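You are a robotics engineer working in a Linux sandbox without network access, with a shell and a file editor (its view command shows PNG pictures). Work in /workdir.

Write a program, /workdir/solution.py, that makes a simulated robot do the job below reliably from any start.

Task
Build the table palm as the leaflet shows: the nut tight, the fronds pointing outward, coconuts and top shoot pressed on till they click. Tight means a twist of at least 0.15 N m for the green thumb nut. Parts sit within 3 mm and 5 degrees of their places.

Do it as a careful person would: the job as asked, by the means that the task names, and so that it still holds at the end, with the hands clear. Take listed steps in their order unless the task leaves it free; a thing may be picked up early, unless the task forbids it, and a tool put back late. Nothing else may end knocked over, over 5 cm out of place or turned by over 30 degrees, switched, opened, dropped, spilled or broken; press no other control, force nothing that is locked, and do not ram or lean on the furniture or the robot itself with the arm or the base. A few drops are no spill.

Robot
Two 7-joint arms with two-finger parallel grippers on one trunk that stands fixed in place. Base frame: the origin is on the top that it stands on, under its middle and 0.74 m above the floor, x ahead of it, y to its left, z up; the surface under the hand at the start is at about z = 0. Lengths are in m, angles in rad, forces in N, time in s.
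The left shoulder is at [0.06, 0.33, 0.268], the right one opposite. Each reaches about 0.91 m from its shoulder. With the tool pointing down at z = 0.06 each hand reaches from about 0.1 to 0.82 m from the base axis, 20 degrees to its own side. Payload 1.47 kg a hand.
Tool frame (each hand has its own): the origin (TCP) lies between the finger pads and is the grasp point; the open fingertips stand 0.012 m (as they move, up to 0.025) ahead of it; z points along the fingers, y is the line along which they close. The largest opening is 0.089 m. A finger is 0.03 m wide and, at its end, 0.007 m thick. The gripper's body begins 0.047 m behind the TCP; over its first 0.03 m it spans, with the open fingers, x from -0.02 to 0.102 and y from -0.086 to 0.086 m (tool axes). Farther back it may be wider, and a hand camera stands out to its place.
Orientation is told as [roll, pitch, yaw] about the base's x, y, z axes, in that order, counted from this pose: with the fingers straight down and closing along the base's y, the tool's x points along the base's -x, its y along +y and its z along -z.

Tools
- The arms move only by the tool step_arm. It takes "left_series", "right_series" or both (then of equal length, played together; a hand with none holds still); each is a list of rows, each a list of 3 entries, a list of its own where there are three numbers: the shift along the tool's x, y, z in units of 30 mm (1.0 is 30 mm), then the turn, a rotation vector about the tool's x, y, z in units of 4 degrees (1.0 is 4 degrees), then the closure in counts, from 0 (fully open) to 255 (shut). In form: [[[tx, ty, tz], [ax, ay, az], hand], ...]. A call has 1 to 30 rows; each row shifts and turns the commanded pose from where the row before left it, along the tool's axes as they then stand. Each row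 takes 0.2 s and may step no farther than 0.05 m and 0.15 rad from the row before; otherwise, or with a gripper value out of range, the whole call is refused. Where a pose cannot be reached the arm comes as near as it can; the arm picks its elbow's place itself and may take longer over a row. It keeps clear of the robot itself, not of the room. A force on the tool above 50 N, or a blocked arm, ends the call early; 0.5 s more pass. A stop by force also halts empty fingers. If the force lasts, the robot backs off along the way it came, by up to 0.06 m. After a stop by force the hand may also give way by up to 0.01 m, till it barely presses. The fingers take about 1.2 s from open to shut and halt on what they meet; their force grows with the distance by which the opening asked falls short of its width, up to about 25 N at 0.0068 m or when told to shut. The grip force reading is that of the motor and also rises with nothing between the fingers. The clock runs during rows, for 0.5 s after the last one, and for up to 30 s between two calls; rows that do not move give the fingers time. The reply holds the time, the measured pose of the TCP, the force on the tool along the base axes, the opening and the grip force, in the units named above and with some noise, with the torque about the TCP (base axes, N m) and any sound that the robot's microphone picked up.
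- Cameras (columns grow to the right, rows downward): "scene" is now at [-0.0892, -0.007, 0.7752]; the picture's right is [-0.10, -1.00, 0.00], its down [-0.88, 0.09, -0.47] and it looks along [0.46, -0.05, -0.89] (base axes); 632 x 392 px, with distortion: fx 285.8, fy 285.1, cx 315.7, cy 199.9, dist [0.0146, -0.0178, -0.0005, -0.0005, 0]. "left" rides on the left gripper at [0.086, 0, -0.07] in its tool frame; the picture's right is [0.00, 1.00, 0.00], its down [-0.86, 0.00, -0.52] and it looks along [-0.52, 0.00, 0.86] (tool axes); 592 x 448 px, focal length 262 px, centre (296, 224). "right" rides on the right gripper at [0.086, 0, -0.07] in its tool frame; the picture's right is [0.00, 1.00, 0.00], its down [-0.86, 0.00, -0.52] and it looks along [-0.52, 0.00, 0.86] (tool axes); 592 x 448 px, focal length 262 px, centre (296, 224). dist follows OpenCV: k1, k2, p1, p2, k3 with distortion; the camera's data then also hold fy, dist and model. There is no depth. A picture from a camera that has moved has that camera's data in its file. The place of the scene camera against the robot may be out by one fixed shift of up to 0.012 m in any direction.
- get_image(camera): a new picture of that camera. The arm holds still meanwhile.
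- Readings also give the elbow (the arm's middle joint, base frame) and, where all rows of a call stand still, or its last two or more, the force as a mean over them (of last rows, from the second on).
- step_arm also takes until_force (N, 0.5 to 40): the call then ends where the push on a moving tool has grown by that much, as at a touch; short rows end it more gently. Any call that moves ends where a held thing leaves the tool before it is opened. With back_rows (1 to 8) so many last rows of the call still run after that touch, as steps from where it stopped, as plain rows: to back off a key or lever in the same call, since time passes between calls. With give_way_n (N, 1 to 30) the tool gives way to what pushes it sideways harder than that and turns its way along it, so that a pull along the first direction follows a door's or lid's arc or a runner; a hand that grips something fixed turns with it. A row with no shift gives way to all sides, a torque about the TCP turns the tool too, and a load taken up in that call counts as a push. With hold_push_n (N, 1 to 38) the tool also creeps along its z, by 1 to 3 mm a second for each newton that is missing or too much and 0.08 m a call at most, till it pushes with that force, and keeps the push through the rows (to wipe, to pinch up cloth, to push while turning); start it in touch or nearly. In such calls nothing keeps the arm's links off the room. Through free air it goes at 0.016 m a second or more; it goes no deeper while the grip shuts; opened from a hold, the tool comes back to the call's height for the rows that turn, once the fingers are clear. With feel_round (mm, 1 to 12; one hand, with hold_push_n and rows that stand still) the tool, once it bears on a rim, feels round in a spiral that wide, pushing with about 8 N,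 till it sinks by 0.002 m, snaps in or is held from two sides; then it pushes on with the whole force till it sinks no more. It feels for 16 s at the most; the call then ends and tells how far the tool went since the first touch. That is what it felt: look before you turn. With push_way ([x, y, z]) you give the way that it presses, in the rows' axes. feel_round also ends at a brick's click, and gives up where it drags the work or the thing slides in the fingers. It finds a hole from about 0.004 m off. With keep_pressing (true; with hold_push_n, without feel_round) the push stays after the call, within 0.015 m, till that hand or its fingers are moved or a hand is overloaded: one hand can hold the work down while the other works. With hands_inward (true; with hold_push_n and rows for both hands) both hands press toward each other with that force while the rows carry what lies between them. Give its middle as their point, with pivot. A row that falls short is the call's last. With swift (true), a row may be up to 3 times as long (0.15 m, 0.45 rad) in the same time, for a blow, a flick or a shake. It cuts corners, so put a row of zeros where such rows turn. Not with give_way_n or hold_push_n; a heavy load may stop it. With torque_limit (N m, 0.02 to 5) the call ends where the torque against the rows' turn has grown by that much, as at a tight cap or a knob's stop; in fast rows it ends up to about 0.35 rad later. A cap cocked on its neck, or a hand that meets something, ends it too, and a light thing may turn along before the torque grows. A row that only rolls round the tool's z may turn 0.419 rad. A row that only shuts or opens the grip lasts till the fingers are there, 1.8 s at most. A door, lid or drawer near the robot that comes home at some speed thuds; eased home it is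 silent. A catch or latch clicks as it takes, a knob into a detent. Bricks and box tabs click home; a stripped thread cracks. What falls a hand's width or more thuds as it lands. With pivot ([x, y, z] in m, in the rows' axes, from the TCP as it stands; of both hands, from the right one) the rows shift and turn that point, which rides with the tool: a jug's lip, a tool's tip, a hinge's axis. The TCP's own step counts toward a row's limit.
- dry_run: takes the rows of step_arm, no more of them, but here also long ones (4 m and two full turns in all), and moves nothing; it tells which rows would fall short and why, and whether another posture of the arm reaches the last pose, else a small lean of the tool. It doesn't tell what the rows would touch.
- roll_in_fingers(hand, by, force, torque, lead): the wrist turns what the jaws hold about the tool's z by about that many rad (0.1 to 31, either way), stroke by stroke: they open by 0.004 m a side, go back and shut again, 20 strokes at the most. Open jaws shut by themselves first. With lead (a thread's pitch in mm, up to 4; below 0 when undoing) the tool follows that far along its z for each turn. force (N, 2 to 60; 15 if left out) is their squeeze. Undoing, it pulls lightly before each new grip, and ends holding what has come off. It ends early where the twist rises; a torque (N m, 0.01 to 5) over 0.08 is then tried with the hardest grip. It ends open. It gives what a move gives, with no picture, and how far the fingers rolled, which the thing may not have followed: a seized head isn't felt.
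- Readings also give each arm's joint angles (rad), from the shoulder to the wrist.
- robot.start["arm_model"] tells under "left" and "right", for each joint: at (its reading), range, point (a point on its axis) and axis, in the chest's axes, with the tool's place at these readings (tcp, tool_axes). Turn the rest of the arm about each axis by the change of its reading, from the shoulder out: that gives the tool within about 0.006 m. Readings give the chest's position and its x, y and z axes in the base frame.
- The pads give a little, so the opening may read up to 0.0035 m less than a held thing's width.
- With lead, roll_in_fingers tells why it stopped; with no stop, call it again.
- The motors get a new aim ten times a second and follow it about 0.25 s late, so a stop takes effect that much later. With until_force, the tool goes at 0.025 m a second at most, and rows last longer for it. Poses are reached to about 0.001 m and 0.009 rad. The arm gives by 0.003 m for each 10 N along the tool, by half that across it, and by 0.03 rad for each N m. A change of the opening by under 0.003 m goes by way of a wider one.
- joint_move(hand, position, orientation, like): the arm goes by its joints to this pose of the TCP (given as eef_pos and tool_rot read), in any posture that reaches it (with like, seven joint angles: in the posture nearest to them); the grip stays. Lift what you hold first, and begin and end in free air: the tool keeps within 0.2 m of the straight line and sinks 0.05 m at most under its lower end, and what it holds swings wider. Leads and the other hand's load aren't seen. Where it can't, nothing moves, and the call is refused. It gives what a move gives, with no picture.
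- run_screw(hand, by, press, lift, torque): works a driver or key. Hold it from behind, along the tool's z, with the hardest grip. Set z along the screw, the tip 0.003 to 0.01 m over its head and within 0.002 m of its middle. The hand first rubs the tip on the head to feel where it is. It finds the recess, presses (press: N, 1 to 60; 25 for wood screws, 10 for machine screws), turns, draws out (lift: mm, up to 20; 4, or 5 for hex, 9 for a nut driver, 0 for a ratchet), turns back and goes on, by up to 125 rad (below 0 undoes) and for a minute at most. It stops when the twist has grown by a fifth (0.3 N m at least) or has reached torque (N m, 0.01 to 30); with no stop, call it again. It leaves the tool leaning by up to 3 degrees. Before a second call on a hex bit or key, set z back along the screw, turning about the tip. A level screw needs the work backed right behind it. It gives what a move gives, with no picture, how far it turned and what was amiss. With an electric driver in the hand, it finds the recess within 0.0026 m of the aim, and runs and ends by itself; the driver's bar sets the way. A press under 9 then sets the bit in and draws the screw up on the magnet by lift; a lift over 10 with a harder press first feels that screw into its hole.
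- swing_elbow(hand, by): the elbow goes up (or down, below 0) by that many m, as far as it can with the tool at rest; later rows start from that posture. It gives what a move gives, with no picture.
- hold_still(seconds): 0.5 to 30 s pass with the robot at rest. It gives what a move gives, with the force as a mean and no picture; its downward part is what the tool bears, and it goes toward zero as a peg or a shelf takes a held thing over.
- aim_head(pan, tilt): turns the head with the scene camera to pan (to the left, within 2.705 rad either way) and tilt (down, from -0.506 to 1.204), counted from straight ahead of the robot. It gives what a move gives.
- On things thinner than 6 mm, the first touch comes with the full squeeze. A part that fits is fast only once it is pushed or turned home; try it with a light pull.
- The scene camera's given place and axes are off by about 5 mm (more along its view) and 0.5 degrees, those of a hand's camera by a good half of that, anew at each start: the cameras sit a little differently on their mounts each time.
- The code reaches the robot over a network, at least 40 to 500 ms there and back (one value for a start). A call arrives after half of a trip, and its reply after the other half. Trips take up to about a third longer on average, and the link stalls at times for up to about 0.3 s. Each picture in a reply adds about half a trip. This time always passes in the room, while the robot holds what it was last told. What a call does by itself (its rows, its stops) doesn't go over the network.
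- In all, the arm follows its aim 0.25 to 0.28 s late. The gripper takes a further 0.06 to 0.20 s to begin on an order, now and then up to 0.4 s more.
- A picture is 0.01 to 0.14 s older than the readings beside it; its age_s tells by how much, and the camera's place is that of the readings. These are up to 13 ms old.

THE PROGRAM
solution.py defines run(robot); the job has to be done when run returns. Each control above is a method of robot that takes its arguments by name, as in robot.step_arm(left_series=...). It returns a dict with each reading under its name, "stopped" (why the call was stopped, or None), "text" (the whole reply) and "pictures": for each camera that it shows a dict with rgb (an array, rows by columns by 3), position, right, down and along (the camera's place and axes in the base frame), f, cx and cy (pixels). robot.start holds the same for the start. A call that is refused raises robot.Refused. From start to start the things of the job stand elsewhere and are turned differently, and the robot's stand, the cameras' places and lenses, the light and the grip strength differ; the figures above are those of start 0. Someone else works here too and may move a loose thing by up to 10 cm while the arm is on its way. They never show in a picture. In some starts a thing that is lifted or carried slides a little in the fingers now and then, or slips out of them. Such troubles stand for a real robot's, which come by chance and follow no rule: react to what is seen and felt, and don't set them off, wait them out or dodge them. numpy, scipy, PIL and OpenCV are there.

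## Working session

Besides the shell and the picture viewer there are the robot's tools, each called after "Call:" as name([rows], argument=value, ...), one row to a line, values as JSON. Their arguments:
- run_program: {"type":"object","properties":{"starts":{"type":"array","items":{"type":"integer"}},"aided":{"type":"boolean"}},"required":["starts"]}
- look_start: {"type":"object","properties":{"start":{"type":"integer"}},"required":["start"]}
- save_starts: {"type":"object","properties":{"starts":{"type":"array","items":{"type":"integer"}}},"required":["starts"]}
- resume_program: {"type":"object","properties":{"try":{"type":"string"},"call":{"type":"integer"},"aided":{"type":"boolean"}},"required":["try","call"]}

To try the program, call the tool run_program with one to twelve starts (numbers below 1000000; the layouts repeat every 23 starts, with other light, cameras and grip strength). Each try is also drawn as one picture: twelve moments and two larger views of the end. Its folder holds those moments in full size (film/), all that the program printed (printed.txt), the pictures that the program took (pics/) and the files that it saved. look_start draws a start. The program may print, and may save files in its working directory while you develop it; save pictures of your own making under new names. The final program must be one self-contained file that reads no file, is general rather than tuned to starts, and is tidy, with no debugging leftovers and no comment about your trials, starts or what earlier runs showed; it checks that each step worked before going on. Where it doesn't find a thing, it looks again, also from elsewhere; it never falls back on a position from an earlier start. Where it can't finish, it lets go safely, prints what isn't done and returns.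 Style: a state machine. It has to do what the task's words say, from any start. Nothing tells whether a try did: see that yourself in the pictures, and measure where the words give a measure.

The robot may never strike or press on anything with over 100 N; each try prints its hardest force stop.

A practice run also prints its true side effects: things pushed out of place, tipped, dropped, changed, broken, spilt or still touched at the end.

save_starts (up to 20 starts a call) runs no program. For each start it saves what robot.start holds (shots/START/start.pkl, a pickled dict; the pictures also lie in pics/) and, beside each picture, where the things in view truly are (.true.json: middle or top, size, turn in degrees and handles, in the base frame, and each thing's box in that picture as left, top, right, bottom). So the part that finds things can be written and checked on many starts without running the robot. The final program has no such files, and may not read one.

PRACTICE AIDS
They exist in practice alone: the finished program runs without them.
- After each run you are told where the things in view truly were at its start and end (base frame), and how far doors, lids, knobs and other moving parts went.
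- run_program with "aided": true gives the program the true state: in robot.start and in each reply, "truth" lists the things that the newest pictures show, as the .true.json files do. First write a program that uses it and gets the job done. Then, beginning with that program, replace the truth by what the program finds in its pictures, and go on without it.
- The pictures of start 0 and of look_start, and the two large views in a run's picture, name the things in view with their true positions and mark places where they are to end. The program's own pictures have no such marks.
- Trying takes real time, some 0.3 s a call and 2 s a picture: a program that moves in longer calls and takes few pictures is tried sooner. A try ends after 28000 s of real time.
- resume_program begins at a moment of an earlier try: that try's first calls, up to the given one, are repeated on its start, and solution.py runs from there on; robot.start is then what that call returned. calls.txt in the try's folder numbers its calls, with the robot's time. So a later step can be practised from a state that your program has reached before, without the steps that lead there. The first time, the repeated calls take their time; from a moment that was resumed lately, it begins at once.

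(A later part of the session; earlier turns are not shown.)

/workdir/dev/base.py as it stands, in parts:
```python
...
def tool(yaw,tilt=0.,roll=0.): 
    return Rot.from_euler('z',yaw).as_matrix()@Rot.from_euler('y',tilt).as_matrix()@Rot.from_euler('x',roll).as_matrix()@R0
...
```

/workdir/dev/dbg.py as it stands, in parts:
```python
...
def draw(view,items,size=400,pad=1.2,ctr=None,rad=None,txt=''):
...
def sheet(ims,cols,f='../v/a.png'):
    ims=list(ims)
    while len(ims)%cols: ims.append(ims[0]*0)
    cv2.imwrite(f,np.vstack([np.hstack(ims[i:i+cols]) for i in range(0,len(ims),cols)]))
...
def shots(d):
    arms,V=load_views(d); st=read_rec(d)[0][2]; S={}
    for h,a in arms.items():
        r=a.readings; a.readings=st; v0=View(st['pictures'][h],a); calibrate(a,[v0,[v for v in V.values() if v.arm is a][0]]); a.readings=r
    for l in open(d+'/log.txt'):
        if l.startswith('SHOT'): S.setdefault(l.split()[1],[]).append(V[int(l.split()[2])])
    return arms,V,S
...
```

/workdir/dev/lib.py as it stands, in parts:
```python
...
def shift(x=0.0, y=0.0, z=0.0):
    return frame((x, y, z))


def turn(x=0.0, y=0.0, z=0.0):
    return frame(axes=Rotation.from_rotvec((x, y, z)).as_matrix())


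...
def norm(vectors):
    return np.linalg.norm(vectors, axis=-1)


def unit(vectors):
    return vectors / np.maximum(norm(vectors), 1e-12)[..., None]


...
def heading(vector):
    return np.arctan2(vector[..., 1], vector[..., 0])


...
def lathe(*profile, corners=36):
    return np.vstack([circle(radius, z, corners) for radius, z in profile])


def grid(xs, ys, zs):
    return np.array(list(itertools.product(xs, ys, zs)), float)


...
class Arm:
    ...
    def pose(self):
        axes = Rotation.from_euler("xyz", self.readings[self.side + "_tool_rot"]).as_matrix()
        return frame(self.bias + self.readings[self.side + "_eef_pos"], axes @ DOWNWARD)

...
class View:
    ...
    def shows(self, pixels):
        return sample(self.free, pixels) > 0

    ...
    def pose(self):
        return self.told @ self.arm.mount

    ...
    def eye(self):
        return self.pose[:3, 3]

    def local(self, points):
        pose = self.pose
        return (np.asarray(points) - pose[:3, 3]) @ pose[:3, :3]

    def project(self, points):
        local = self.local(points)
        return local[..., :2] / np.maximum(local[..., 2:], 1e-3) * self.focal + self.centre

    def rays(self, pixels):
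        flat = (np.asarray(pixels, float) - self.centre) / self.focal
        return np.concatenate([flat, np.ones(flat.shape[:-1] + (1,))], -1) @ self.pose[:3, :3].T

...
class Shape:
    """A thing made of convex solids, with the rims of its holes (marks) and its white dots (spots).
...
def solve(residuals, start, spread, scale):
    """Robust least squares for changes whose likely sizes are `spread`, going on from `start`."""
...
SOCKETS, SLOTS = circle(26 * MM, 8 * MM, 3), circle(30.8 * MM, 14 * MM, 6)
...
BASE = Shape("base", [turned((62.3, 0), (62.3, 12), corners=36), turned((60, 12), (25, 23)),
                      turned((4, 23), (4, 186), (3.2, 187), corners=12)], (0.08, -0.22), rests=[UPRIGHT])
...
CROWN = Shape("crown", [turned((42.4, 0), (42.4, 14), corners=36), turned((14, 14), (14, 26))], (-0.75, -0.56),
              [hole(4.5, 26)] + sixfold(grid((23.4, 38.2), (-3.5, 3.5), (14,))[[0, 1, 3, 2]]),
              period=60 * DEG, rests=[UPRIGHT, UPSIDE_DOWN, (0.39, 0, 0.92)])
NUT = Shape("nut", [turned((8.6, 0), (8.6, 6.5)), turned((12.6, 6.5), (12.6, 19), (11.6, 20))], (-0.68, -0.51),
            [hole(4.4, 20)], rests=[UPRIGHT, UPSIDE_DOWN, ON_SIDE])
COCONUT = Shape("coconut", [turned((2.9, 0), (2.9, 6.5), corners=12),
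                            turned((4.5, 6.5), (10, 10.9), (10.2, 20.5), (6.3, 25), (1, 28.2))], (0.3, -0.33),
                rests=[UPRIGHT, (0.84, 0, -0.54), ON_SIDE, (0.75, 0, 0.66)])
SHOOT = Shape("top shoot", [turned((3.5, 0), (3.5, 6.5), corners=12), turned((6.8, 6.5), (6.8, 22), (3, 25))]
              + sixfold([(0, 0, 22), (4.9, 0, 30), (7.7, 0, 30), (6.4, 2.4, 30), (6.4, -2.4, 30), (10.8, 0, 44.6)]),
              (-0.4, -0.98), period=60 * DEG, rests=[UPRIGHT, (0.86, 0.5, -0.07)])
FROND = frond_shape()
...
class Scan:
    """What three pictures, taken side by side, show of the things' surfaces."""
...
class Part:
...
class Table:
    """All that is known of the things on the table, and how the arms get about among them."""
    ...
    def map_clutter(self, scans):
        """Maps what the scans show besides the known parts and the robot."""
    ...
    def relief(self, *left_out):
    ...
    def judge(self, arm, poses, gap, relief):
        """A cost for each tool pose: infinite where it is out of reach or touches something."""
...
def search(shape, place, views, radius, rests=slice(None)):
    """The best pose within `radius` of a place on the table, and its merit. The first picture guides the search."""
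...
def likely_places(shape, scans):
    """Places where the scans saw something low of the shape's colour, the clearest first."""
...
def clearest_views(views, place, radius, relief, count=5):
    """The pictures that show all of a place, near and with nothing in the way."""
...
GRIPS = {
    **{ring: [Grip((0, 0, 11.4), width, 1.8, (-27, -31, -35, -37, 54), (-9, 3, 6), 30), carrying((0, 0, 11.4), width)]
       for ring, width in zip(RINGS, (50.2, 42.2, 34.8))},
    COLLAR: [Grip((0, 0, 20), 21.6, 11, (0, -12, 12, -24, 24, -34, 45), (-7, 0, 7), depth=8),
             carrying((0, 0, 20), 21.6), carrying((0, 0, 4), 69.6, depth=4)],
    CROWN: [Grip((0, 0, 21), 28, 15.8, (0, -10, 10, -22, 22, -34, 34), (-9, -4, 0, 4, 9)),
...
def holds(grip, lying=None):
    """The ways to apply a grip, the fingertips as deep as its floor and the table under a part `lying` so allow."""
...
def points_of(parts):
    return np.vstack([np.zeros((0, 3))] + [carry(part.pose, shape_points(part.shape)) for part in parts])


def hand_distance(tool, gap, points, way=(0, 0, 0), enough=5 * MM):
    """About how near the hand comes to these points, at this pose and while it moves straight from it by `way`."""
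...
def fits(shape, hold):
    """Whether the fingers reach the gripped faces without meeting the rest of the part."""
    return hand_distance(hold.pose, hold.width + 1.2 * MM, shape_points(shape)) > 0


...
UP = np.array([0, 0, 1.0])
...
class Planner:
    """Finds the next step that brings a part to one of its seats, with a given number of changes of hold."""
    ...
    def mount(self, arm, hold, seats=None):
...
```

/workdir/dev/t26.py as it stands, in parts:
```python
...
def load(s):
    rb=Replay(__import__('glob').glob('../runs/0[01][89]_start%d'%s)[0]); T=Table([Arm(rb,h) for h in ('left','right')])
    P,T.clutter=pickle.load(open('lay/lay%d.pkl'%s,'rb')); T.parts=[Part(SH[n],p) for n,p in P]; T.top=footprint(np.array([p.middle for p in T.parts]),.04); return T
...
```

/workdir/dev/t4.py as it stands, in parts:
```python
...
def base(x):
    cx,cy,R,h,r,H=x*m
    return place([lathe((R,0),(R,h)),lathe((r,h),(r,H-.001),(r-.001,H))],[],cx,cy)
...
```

View /workdir/v/a.png

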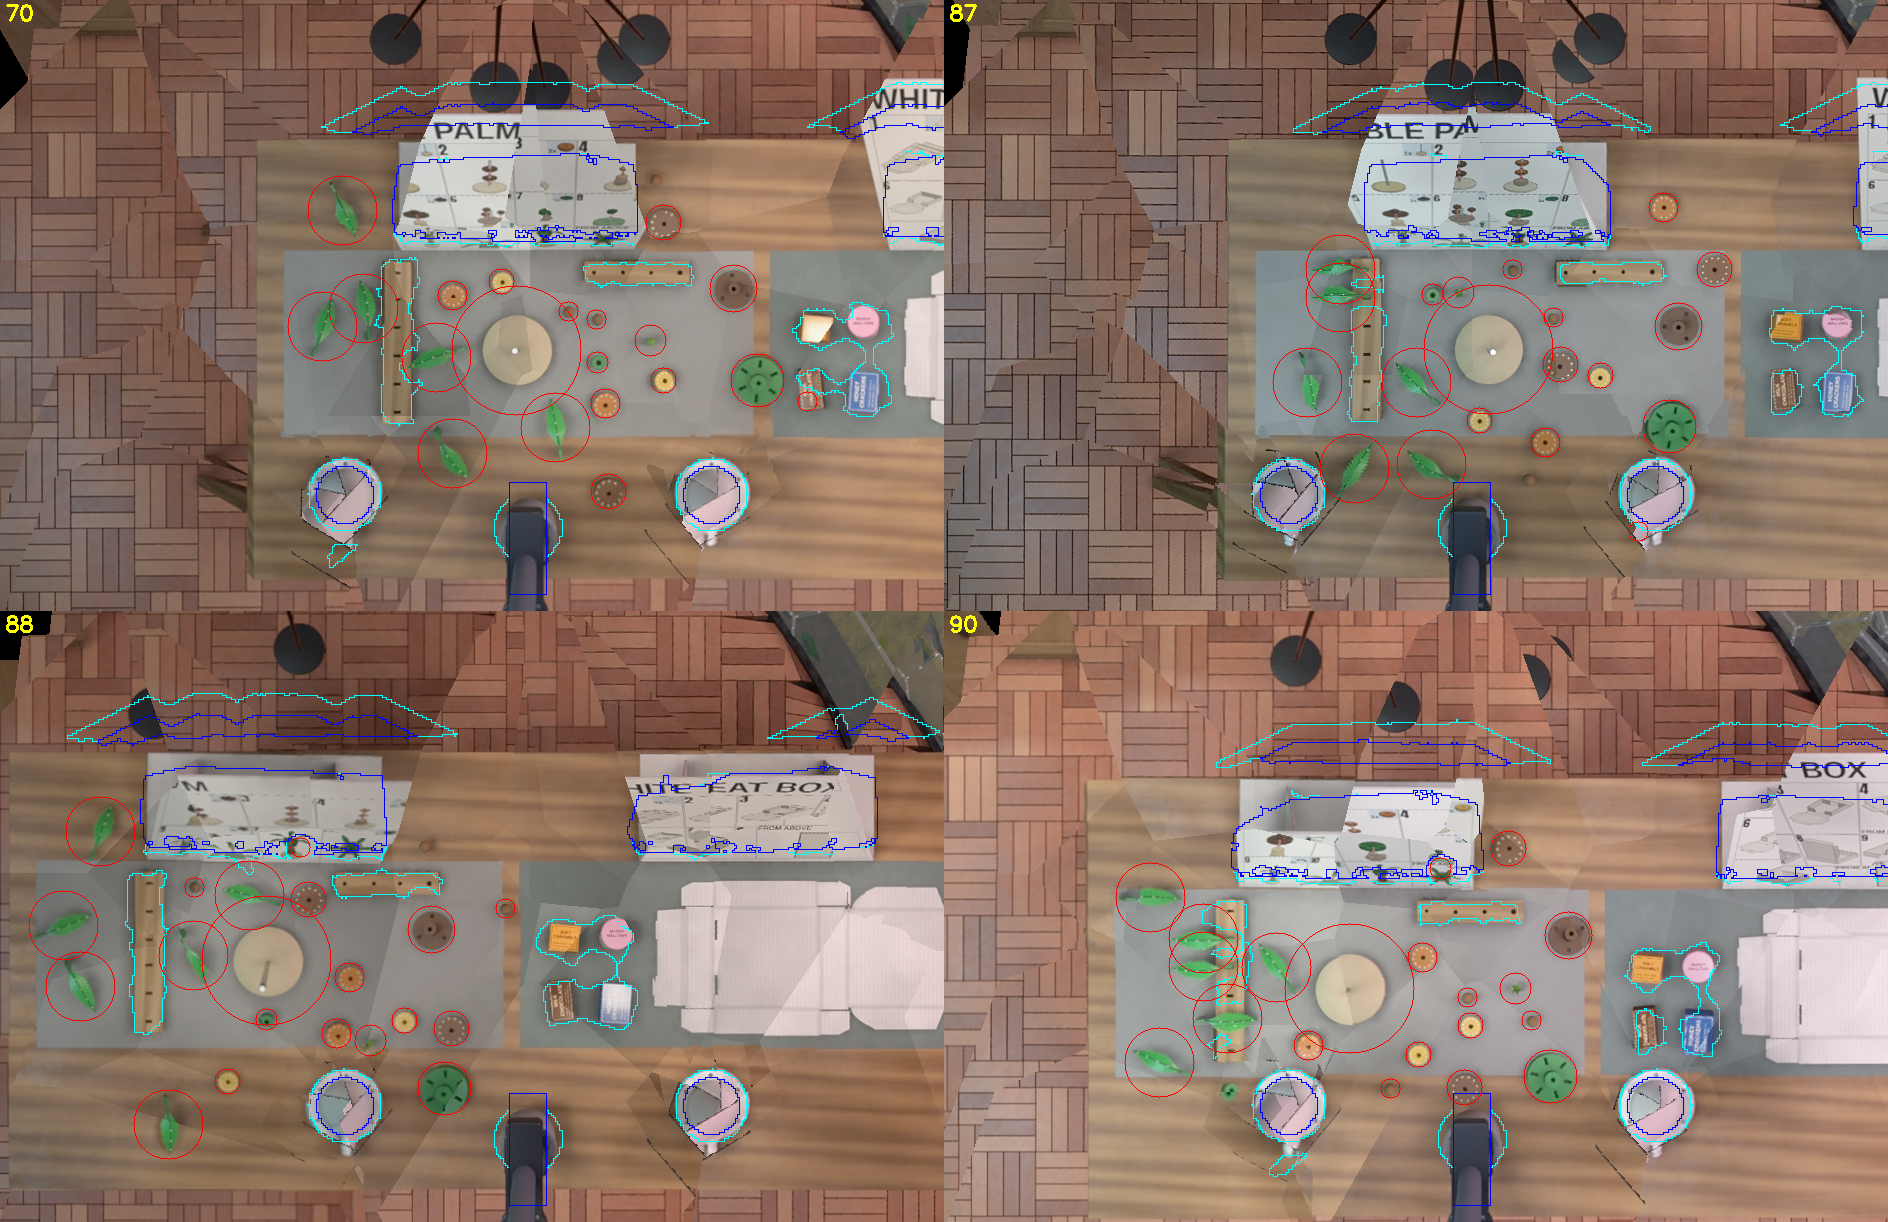

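```bash
cd /workdir/dev; export OMP_NUM_THREADS=1 OPENBLAS_NUM_THREADS=1; cat > t33.py <<'E'
from t26 import *
from dbg import *
import glob
def scans_of(s):
    f='/tmp/scans%d.pkl'%s
    arms,V,S=shots(glob.glob('../runs/0[01][89]_start%d'%s)[0]); sc=[]
    for a in arms.values():
        L=[v for v in V.values() if v.arm is a][-18:]; sc+=[Scan(L[i:i+3]) for i in range(0,18,3)]
    return list(arms.values()),sc
if __name__=='__main__':
  ims=[]
  for s,sh,p in ((70,COCONUT,(.626,-.231)),(87,COCONUT,(.087,-.102)),(88,COCONUT,(.526,.183)),(90,NUT,(.09,.437)),(56,SHOOT,(.338,.075))):
    arms,scans=scans_of(s); T=Table(arms); T.map_clutter(scans); p=np.array(p); L=likely_places(sh,scans); d=norm(np.array(L)-p)
    cv=clearest_views([v for sc in scans for v in sc.views],p,sh.radius,T.relief())
    sc,po=search(sh,p,cv,.015) if cv else (0,None)
    print(s,len(L),d.argmin(),d.min(),len(cv),sc,[int(((norm(q.points[:,:2]-p)<.014)&(q.points[:,2]>.007)).sum()) for q in scans])
    for v in (cv+[scans[0].view]*5)[:5]: ims.append(draw(v,[(sh,po)] if po is not None else [],240,3,ctr=v.project((*p,.015)),rad=40))
  sheet(ims,5)
E
timeout 550 python3 t33.py
```

```text
70 211 47 0.005000000000000088 5 0.3520676886159883 [0, 0, 0, 0, 0, 0, 0, 0, 0, 0, 159, 139]
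87 180 9 0.0022360679774996923 5 0.4432077524363112 [309, 120, 0, 0, 0, 166, 0, 134, 152, 0, 0, 0]
88 305 1 0.0010000000000001674 5 0.48155997250106675 [317, 300, 193, 0, 143, 208, 89, 0, 0, 248, 3, 0]
90 15 5 0.1297112177107284 2 0.5119138585832044 [0, 0, 0, 0, 0, 0, 0, 0, 0, 0, 0, 0]
56 9 5 0.14408677940741135 5 0.17827961568558337 [0, 0, 0, 0, 0, 0, 0, 0, 0, 0, 0, 0]
```

View /workdir/v/a.png

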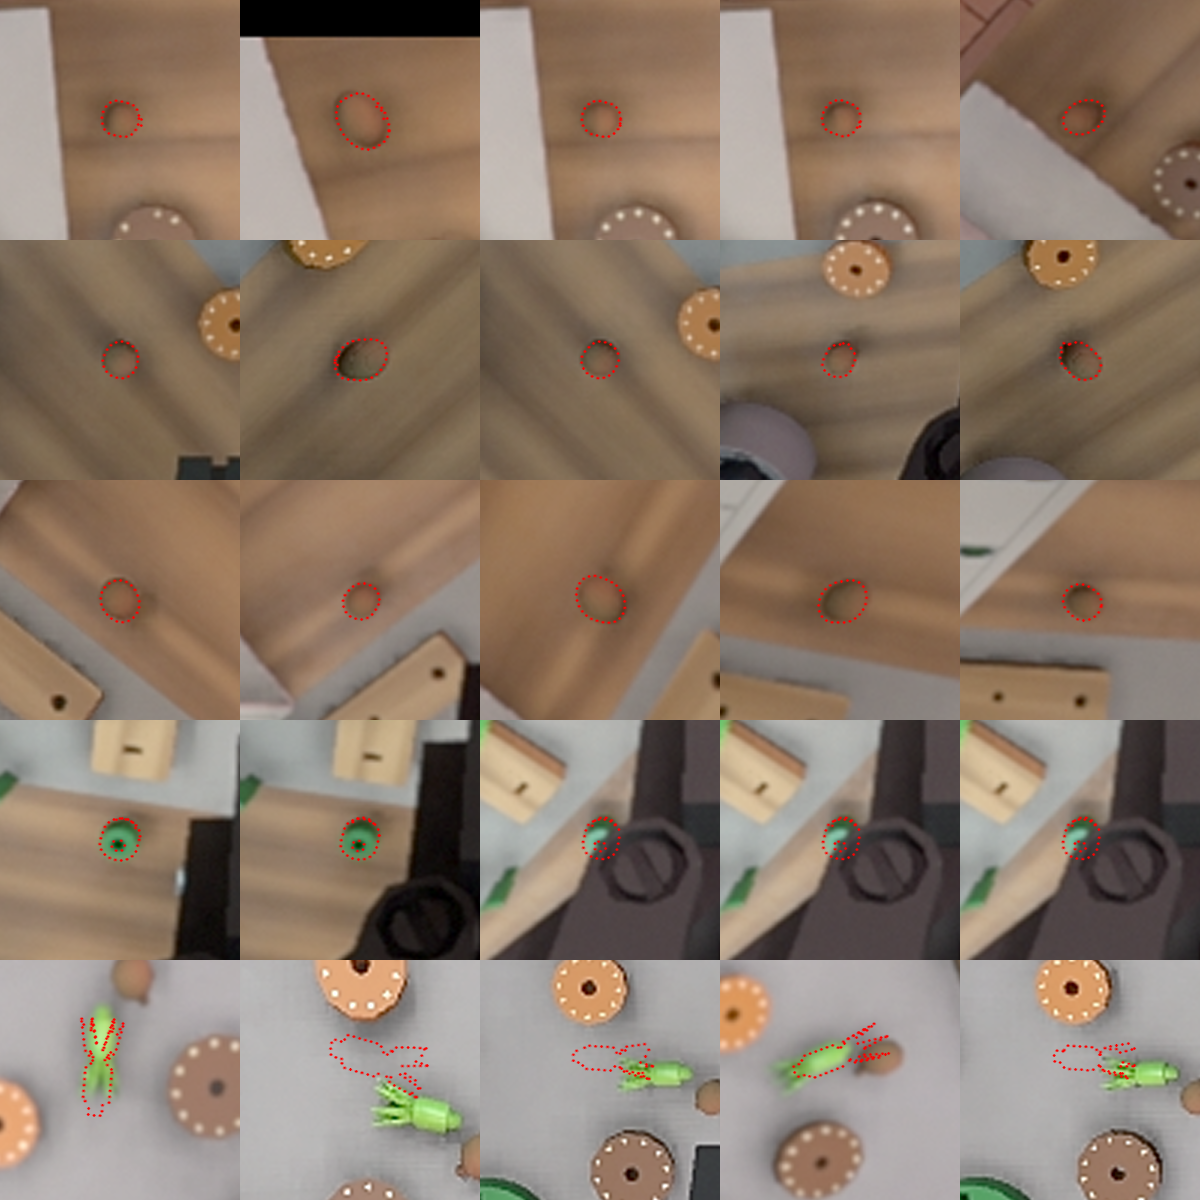

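```bash
cd /workdir/dev; export OMP_NUM_THREADS=1 OPENBLAS_NUM_THREADS=1; cat > t34.py <<'E'
from t26 import *
for s in (74,78,50):
    T=load(s); base=[p for p in T.parts if p.shape is BASE][0]; base.state='built'; B=shift(*base.pose[:2,3]); print(s,base.pose[:2,3])
    fr=[p for p in T.parts if p.shape is FROND]; T.parts=[base]+fr+[Part(CROWN,B@shift(z=.15),'built'),Part(NUT,B@shift(z=.176),'built')]
    seats=np.array([B@shift(z=.15)@turn(z=heading(k))@shift(.0308,0,.014-.0122) for k in SLOTS])
    for p,q in zip(fr,seats): p.pose=q; p.state='built'
    H=[h for g in GRIPS[FROND][:2] for h in holds(g) if fits(FROND,h) and h.family[2] in (0,32,-32)]
    for h in H:
        row=[]
        for a in T.arms:
            for p,q in zip(fr,seats):
                P=Planner(T,p,q[None]); m=P.mount(a,h); tool=q@h.pose
                row.append('%4.1f'%m.cost if m else ('   J' if not np.isfinite(T.judge(a,tool[None],.013,P.loose)[0]) else '   H' if hand_distance(tool,.013,points_of(P.built),.03*UP)<.0014 else '   U'))
            row.append('|')
        print(h.family[2:],'z',h.pose[:3,2].round(1),'x',h.pose[:3,0].round(1),*row)
E
timeout 550 python3 t34.py
```

```text
74 [0.32   0.0684]
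(-32, 10, np.int64(0)) z [-0.5  0.  -0.8] x [ 0.8 -0.  -0.5]    H    H    H    H    H    H |    H    H    H    H    J    H |
(32, -10, np.int64(0)) z [ 0.5 -0.  -0.8] x [ 0.8 -0.   0.5]  0.9  1.0    J  1.4  0.9  1.1 |  0.9  0.9  0.9  1.0    J  1.0 |
(32, 10, np.int64(0)) z [ 0.5 -0.  -0.8] x [ 0.8 -0.   0.5]    H    H    J    H    H    H |    H    H    H    H    J    H |
(-32, -10, np.int64(180)) z [ 0.5 -0.  -0.8] x [-0.8  0.  -0.5]    H    H    H    H    H    H |    H    J    H    H    H    H |
(-32, 10, np.int64(180)) z [ 0.5 -0.  -0.8] x [-0.8  0.  -0.5]  0.9  0.9  0.8  0.8  0.9  1.5 |  0.9    J  0.9  0.8  0.8  0.8 |
(32, -10, np.int64(180)) z [-0.5  0.  -0.8] x [-0.8  0.   0.5]    H    H    H    H    H    J |    H    J    H    H    H    H |
(0, 0, np.int64(0)) z [ 0.  0. -1.] x [ 1. -0.  0.]  0.7  1.0  2.5  1.0  0.9  0.8 |  0.7  0.8  0.9  1.0    J  1.0 |
(0, 0, np.int64(180)) z [ 0.  0. -1.] x [-1.  0.  0.]  0.8  0.9  0.8  0.9  1.0  2.7 |  0.8    J  1.0  0.9  0.8  0.9 |
78 [ 0.3184 -0.0294]
(-32, 10, np.int64(0)) z [-0.5  0.  -0.8] x [ 0.8 -0.  -0.5]    H    H    H    H    H    H |    H    H    H    H    H    H |
(32, -10, np.int64(0)) z [ 0.5 -0.  -0.8] x [ 0.8 -0.   0.5]  0.9  1.0    J  1.0  0.9  0.9 |  0.9  0.9  0.9  1.1    J  1.0 |
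(32, 10, np.int64(0)) z [ 0.5 -0.  -0.8] x [ 0.8 -0.   0.5]    H    H    J    H    H    H |    H    H    H    H    J    H |
(-32, -10, np.int64(180)) z [ 0.5 -0.  -0.8] x [-0.8  0.  -0.5]    H    H    H    H    H    H |    H    H    H    H    H    H |
(-32, 10, np.int64(180)) z [ 0.5 -0.  -0.8] x [-0.8  0.  -0.5]  0.9  0.8  0.8  0.8  0.9    U |  0.9  1.9  0.9  0.8  0.8  0.9 |
(32, -10, np.int64(180)) z [-0.5  0.  -0.8] x [-0.8  0.   0.5]    H    H    H    H    H    J |    H    J    H    H    H    H |
(0, 0, np.int64(0)) z [ 0.  0. -1.] x [ 1. -0.  0.]  0.7  1.0    J  1.0  0.9  0.8 |  0.7  0.8  0.9  1.0    J  1.0 |
(0, 0, np.int64(180)) z [ 0.  0. -1.] x [-1.  0.  0.]  0.8  0.9  0.8  0.9  1.0    J |  0.8    J  1.0  0.9  0.8  0.9 |
50 [0.4901 0.2481]
(-32, 10, np.int64(0)) z [-0.5  0.  -0.8] x [ 0.8 -0.  -0.5]    H    H    H    H    H    H |    J    J    J    H    H    H |
(32, -10, np.int64(0)) z [ 0.5 -0.  -0.8] x [ 0.8 -0.   0.5]  0.9  0.9  1.1    J  1.0  0.9 |  0.9  0.8  1.3    J    J    J |
(32, 10, np.int64(0)) z [ 0.5 -0.  -0.8] x [ 0.8 -0.   0.5]    H    H    H    J    H    H |    H    H    H    J    J    J |
(-32, -10, np.int64(180)) z [ 0.5 -0.  -0.8] x [-0.8  0.  -0.5]    H    H    H    H    H    H |    H    H    H    J    J    J |
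(-32, 10, np.int64(180)) z [ 0.5 -0.  -0.8] x [-0.8  0.  -0.5]  1.9  0.9  0.8  0.8  0.9  0.9 |  1.0    J  1.3    J    J    J |
(32, -10, np.int64(180)) z [-0.5  0.  -0.8] x [-0.8  0.   0.5]    J    H    H    H    H    H |    J    J    J    H    H    H |
(0, 0, np.int64(0)) z [ 0.  0. -1.] x [ 1. -0.  0.]  0.6  0.9  1.0    J  1.0  0.9 |    J    J    J    J    J    J |
(0, 0, np.int64(180)) z [ 0.  0. -1.] x [-1.  0.  0.]    J  1.0  0.9  0.8  0.9  1.0 |    J    J    J    J    U    J |
```

```bash
cd /workdir/dev; export OMP_NUM_THREADS=1 OPENBLAS_NUM_THREADS=1; cat > t35.py <<'E'
from t33 import *
arms,V,S=shots('../runs/019_start90'); ims=[]
box=Shape('b',[grid((-0.12, 0.08), (-0.033, 0.033), (0,.115))])
for n,v in V.items():
    p=np.array([.05,0,.06]); u=v.project(p)
    if v.local(p)[2]>.1 and v.shows(u[None])[0] and 40<u[0]<550 and 40<u[1]<410:
        ims.append(draw(v,[(box,np.eye(4))],400,ctr=u,rad=90,txt=str((v.eye*1000).round())))
print(len(ims)); sheet(ims[::max(1,len(ims)//8)][:8],4)
E
timeout 550 python3 t35.py
```

```text
13
```

View /workdir/v/a.png

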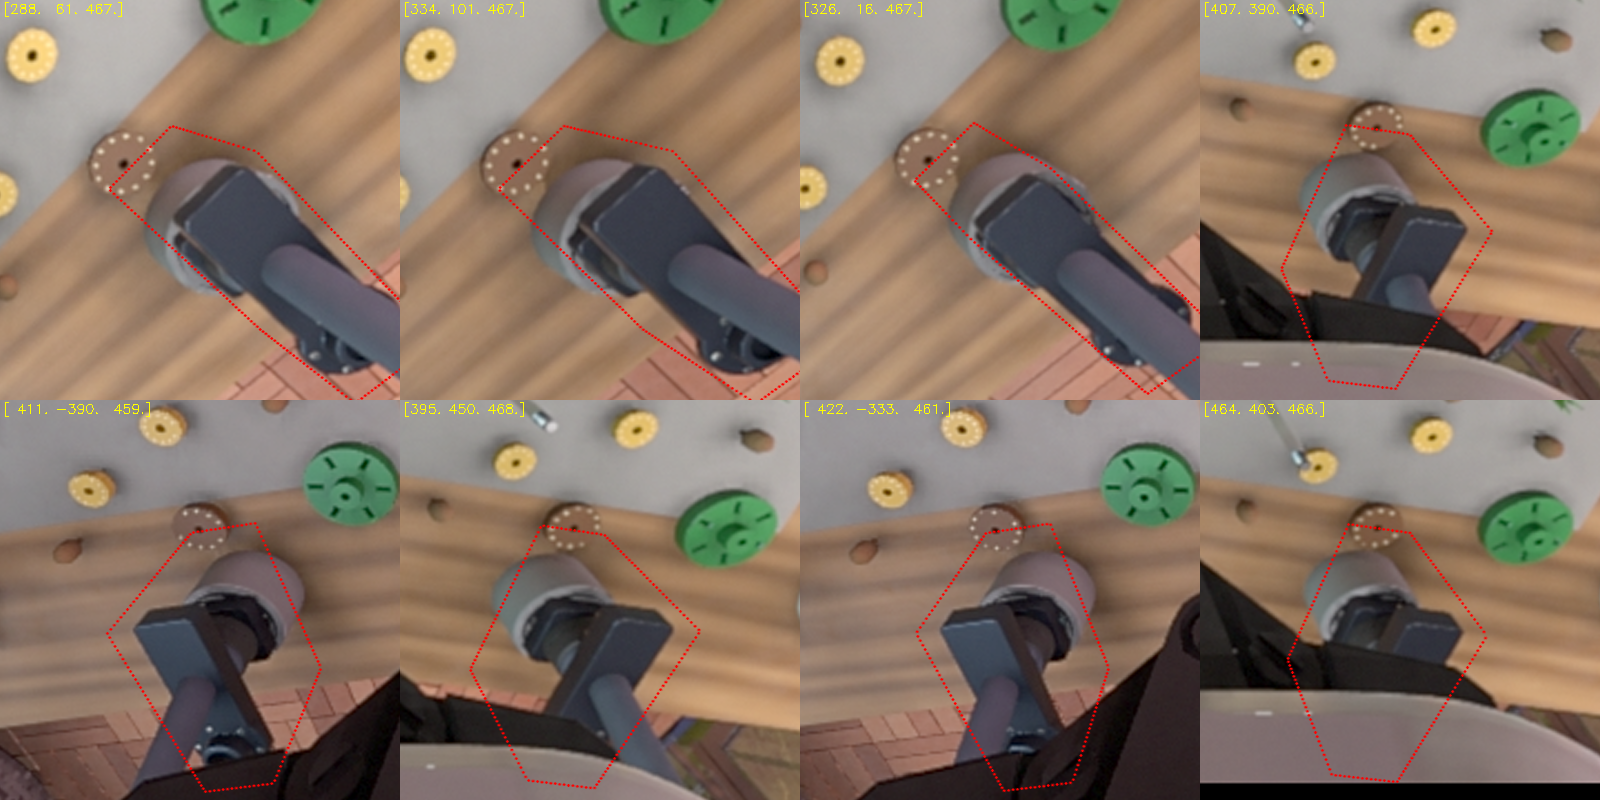

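```bash
cd /workdir/dev; export OMP_NUM_THREADS=1 OPENBLAS_NUM_THREADS=1; cat > t35.py <<'E'
from t33 import *
arms,V,S=shots('../runs/019_start90'); vs=[]
for n,v in V.items():
    p=np.array([.05,0,.06]); u=v.project(p)
    if v.local(p)[2]>.1 and v.shows(u[None])[0] and 40<u[0]<550 and 40<u[1]<410: vs.append(v)
def back(v,px):
    u=v.project(np.array([.05,0,.06])); return v.rays(u+(np.array(px)-200)*90/200)
def tri(*obs):
    A=0;b=0
    for v,px in obs: d=unit(back(v,px)); M=np.eye(3)-np.outer(d,d); A=A+M; b=b+M@v.eye
    return (np.linalg.solve(A,b)*1000).round()
print(tri((vs[1],(182,212)),(vs[5],(208,210)),(vs[4],(137,212))),tri((vs[1],(241,168)),(vs[5],(272,222)),(vs[4],(200,207))))
ims=[draw(v,[(Shape('c',[lathe((.05,0),(.05,.045))]),np.eye(4)),(Shape('b',[grid((-0.12, 0.06), (-0.026, 0.026), (.095,.115))]),np.eye(4)),(Shape('b',[lathe((.018,.115),(.018,.3))]),shift(-.02))],400,ctr=v.project(np.array([.05,0,.06])),rad=90) for v in vs[:8]]
sheet(ims[1::2],4)
E
timeout 550 python3 t35.py
```

```text
[74. 24. 93.] [ 70. -26.  94.]
```

View /workdir/v/a.png

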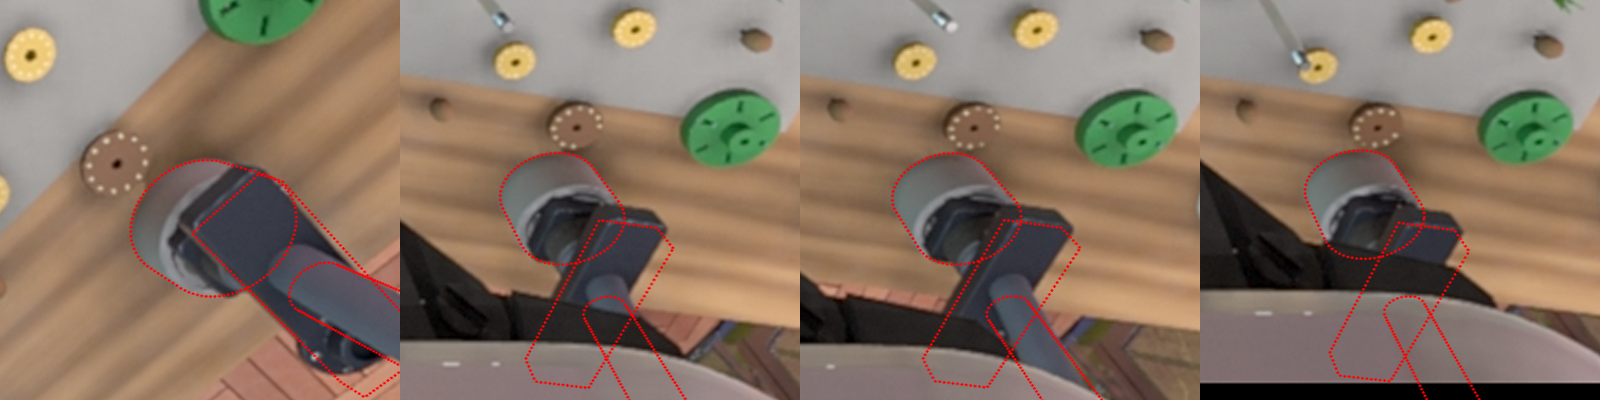

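```bash
cd /workdir/runs; grep -n -A26 "== take nut" 016_start50/log.txt | cut -c1-420; grep -n "roll_in" 01[0-7]*/log.txt | cut -c1-500; grep -A22 "== carry coconut" 016_start50/log.txt | cut -c1-300 | head -48
```

```text
474:== take nut  call 447 cpu 55
475-take left (0, 0, 0) 0.0392 [12.9455  0.      0.    ]
476-  #448 761.4 step_arm  l n1 [0.3776, 0.3163, 0.0757] F[-0.2, 0.6, -0.6] M[0.03, 0.0, -0.03] g0.0394/0  
477-  #450 767.1 step_arm  l n24 [0.3774, 0.3004, 0.0637] F[0.0, -0.2, 0.4] M[-0.02, -0.01, 0.03] g0.0394/0  
478-hover before 0.7844114234815418
479-hover 0.7954299126015479 [ 0.2318  0.0524  0.     -0.      0.      6.51  ]
480-  #452 768.3 step_arm  l n1 [0.3763, 0.2996, 0.0537] F[0.0, 0.0, -0.4] M[0.03, 0.0, -0.02] g0.0394/0  
481-  #453 770.4 step_arm {'until_force': 5} l n7 [0.3755, 0.2997, 0.029] F[-0.2, 1.3, -0.5] M[-0.01, 0.01, -0.01] g0.0394/0  
482-at grasp [ 0.6045  0.443   0.1486 -1.9459 -0.4618  1.1406]
483-  #454 771.9 step_arm  l n1 [0.3755, 0.2998, 0.029] F[-0.5, 0.0, -0.3] M[-0.01, -0.01, 0.02] g0.0246/19  
484-  #455 772.8 step_arm  l n1 [0.3755, 0.2998, 0.029] F[-0.2, 0.5, 1.4] M[0.01, 0.0, 0.0] g0.0246/20  
485-gap 0.0246 0.0252 [-0.7137  0.3298  0.1493  2.     -0.0011  1.1406]
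486-in hand 0.645873223929497 [  0.338    0.0642   0.9674   4.2324 -45.7783  -3.9711]
487-  #457 774.8 step_arm  l n5 [0.3766, 0.2996, 0.0696] F[0.5, 0.3, -0.3] M[0.01, 0.04, -0.02] g0.0246/9  
488-== carry nut  call 457 cpu 55
489-  #459 778.1 step_arm  l n12 [0.4868, 0.2475, 0.224] F[-0.6, -0.1, 0.2] M[-0.01, 0.0, -0.01] g0.0246/20  
490-in hand 0.5755631907143632 [ 0.0191 -0.0051  0.5301  4.8739 -5.5112 -3.9613]
491-target seen [ 1.1759  0.0871  0.      0.     -0.     -4.8442]
492-  #461 779.7 step_arm  l n3 [0.487, 0.248, 0.2207] F[-0.1, -0.4, 0.4] M[-0.01, -0.03, -0.01] g0.0246/20  
493-== insert nut  call 461 cpu 55
494-over seat [-0.5787  0.4129 16.5685  4.1531  3.3332  6.1588]
495-  #462 781.9 step_arm {'until_force': 4} l n12 [0.4878, 0.2476, 0.2123] F[0.4, -0.9, 0.6] M[0.02, 0.02, -0.01] g0.0246/19 stopped in row 7 (left hand): the force on the tool changed by as much 
496-entered [ 0.2775 -0.003   8.1691  3.6462  1.392   2.162 ]
497-  #463 799.0 step_arm {'hold_push_n': 10, 'feel_round': 4} l n3 [0.4883, 0.2471, 0.2101] F[-5.1, 0.1, 9.9] M[0.01, 0.06, 0.0] g0.0246/20  ['the left tool went since the first touch: [0.0003, -0.0005, -0.002]']
498-felt [  1.0115  -0.6385   5.9735  -0.6661  -6.7871 -18.9329]
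499-  #464 862.3 roll_in_fingers {'hand': 'left', 'by': 31, 'lead': 1.25, 'torque': 0.3} l n0 [0.4887, 0.2475, 0.2047] F[-0.3, 0.7, 0.2] M[-0.01, 0.01, -0.01] g0.0371/0  ['fingers rolled: 18.151', 'strokes: 7']
500-rolled [    3.0268     0.0139     0.6426   104.7383   -46.0569 -2487.4997]
016_start50/log.txt:499:  #464 862.3 roll_in_fingers {'hand': 'left', 'by': 31, 'lead': 1.25, 'torque': 0.3} l n0 [0.4887, 0.2475, 0.2047] F[-0.3, 0.7, 0.2] M[-0.01, 0.01, -0.01] g0.0371/0  ['fingers rolled: 18.151', 'strokes: 7']
016_start50/log.txt:501:  #465 933.0 roll_in_fingers {'hand': 'left', 'by': 31, 'lead': 1.25, 'torque': 0.3} l n0 [0.4887, 0.2477, 0.2012] F[0.5, -0.1, -0.4] M[0.01, 0.02, 0.02] g0.0354/0  ['fingers rolled: 18.85', 'strokes: 7']
016_start50/log.txt:503:  #466 996.4 roll_in_fingers {'hand': 'left', 'by': 31, 'lead': 1.25, 'torque': 0.3} l n0 [0.4869, 0.2466, 0.2015] F[-0.2, 1.2, -0.9] M[-0.01, -0.02, -0.02] g0.0354/0  ['fingers rolled: 9.442', 'strokes: 8']
== carry coconut  call 321 cpu 50
  #323 543.4 step_arm  l n23 [0.5125, 0.2359, 0.1701] F[-0.3, 0.2, -0.4] M[-0.04, 0.01, -0.01] g0.0202/20  
in hand 0.3895913110342176 [ -0.0074   0.018   -0.3849  -1.2771 -18.8417   0.9567]
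target seen [-0.3112  0.5447  0.      0.     -0.      3.6965]
  #325 545.1 step_arm  l n3 [0.512, 0.2364, 0.1655] F[0.5, -0.3, 0.9] M[0.02, -0.01, 0.01] g0.0202/20  
== insert coconut  call 325 cpu 50
over seat [ 0.1286 -0.2471 11.0609 -5.7383  4.5987 -2.5305]
  #326 547.5 step_arm {'until_force': 4} l n11 [0.5113, 0.2363, 0.1551] F[-1.6, 1.3, 1.3] M[0.1, 0.04, 0.02] g0.0202/20 stopped in row 9 (left hand): the force on the tool changed by as much ['heard: snap']
entered [-0.3818 -0.0928  0.6609  1.6561 -0.9063 -1.4123]
  #327 549.8 step_arm {'hold_push_n': 20} l n8 [0.5127, 0.2362, 0.1531] F[-8.4, 0.6, 16.9] M[0.0, 0.28, 0.08] g0.0202/20  
seated [ 0.9482 -0.3494 -1.3394 -2.9094  1.1304  2.5181]
== release coconut  call 327 cpu 50
  #328 552.1 step_arm  l n1 [0.5124, 0.2362, 0.1537] F[1.5, 0.2, 0.3] M[0.0, -0.02, -0.01] g0.0277/0  ['heard: pop']
  #329 553.4 step_arm  l n3 [0.5112, 0.2349, 0.157] F[0.6, 0.0, -0.1] M[-0.01, 0.02, 0.01] g0.0277/0  
  #330 554.7 step_arm  l n3 [0.5115, 0.2368, 0.1816] F[0.1, 0.4, -0.3] M[0.01, 0.01, 0.03] g0.0277/0  
== check coconut  call 330 cpu 50
  #332 557.2 step_arm  l n8 [0.4963, 0.2478, 0.1903] F[-0.4, -1.0, -0.9] M[-0.01, 0.02, -0.01] g0.0277/0  
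  #335 562.4 step_arm  l n20 [0.5129, 0.2153, 0.1952] F[0.5, -0.7, 0.5] M[-0.01, 0.02, 0.0] g0.0277/0  
check 0.4336094040334899 [ -0.9877   0.2107   1.8207  -0.5515   3.0662 -31.3647]
== choose coconut  call 336 cpu 50
== locate coconut  call 336 cpu 51
  #338 566.4 step_arm  l n10 [0.54, 0.1308, 0.0645] F[-0.1, 0.2, 0.1] M[0.0, 0.03, -0.02] g0.0277/0  
  #341 573.0 step_arm  l n27 [0.5479, 0.1892, 0.0754] F[0.6, -0.1, -0.5] M[0.0, 0.0, 0.01] g0.0277/0  
--
== carry coconut  call 352 cpu 52
  #354 590.2 step_arm  l n16 [0.4658, 0.2317, 0.1651] F[0.4, -0.1, 0.3] M[0.0, 0.0, -0.02] g0.0201/20  
in hand 0.10090678798752617 [-0.1213 -0.0042  0.345  -0.3793  4.0595 -0.007 ]
target seen [-0.5633  0.5325 -0.      0.     -0.      8.0077]
  #356 591.9 step_arm  l n3 [0.4661, 0.2315, 0.1612] F[-0.2, 0.0, 0.1] M[0.01, -0.03, 0.01] g0.0201/20  
== insert coconut  call 356 cpu 52
over seat [-0.9532 -0.0046 10.2424 -0.8511 -4.6809 -4.9997]
  #357 594.0 step_arm {'until_force': 4} l n10 [0.4667, 0.2307, 0.1529] F[-0.3, 0.5, -1.0] M[0.0, 0.02, -0.03] g0.0201/20 stopped in row 7 (left hand): the force on the tool changed by as much 
entered [-0.6496 -0.8666  1.944  -2.8789  4.9551 -2.9889]
  #358 611.2 step_arm {'hold_push_n': 20, 'feel_round': 4} l n3 [0.4667, 0.2299, 0.1527] F[1.2, 4.3, 8.9] M[0.16, -0.11, 0.08] g0.0196/20  ['the left tool went since the first touch: [-0.0005, -0.0006, -0.0003]']
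felt [ -0.1715  -1.381    1.7431   6.3703 -10.6179  56.9998]
  #359 613.5 step_arm {'hold_push_n': 20} l n8 [0.467, 0.2298, 0.1524] F[-4.6, 3.4, 19.0] M[0.3, -0.12, 0.14] g0.0196/20  
seated [  0.1998  -1.4224   1.4439   8.2071 -12.9914  57.9972]
== release coconut  call 359 cpu 52
  #360 615.8 step_arm  l n1 [0.4671, 0.2298, 0.1529] F[-0.6, -0.1, 0.0] M[-0.02, 0.01, -0.04] g0.0273/0  
  #361 617.1 step_arm  l n3 [0.4652, 0.2288, 0.1535] F[0.1, 0.4, -0.8] M[0.01, 0.0, 0.02] g0.0273/0  
  #362 618.4 step_arm  l n3 [0.4651, 0.2265, 0.1782] F[-0.3, 0.1, -0.2] M[-0.02, 0.0, 0.0] g0.0273/0  
== check coconut  call 362 cpu 52
  #364 621.2 step_arm  l n8 [0.4116, 0.207, 0.1577] F[-0.4, 0.2, 1.5] M[0.0, 0.0, 0.02] g0.0273/0  
  #367 625.0 step_arm  l n13 [0.4479, 0.2307, 0.1921] F[-0.2, 0.9, 0.8] M[0.01, -0.02, 0.01] g0.0273/0  
check 0.4208398884931862 [  1.483   -0.4832   1.8932 -12.8872   3.5331  -0.3902]
== choose coconut  call 368 cpu 52
== locate coconut  call 368 cpu 53
--
```

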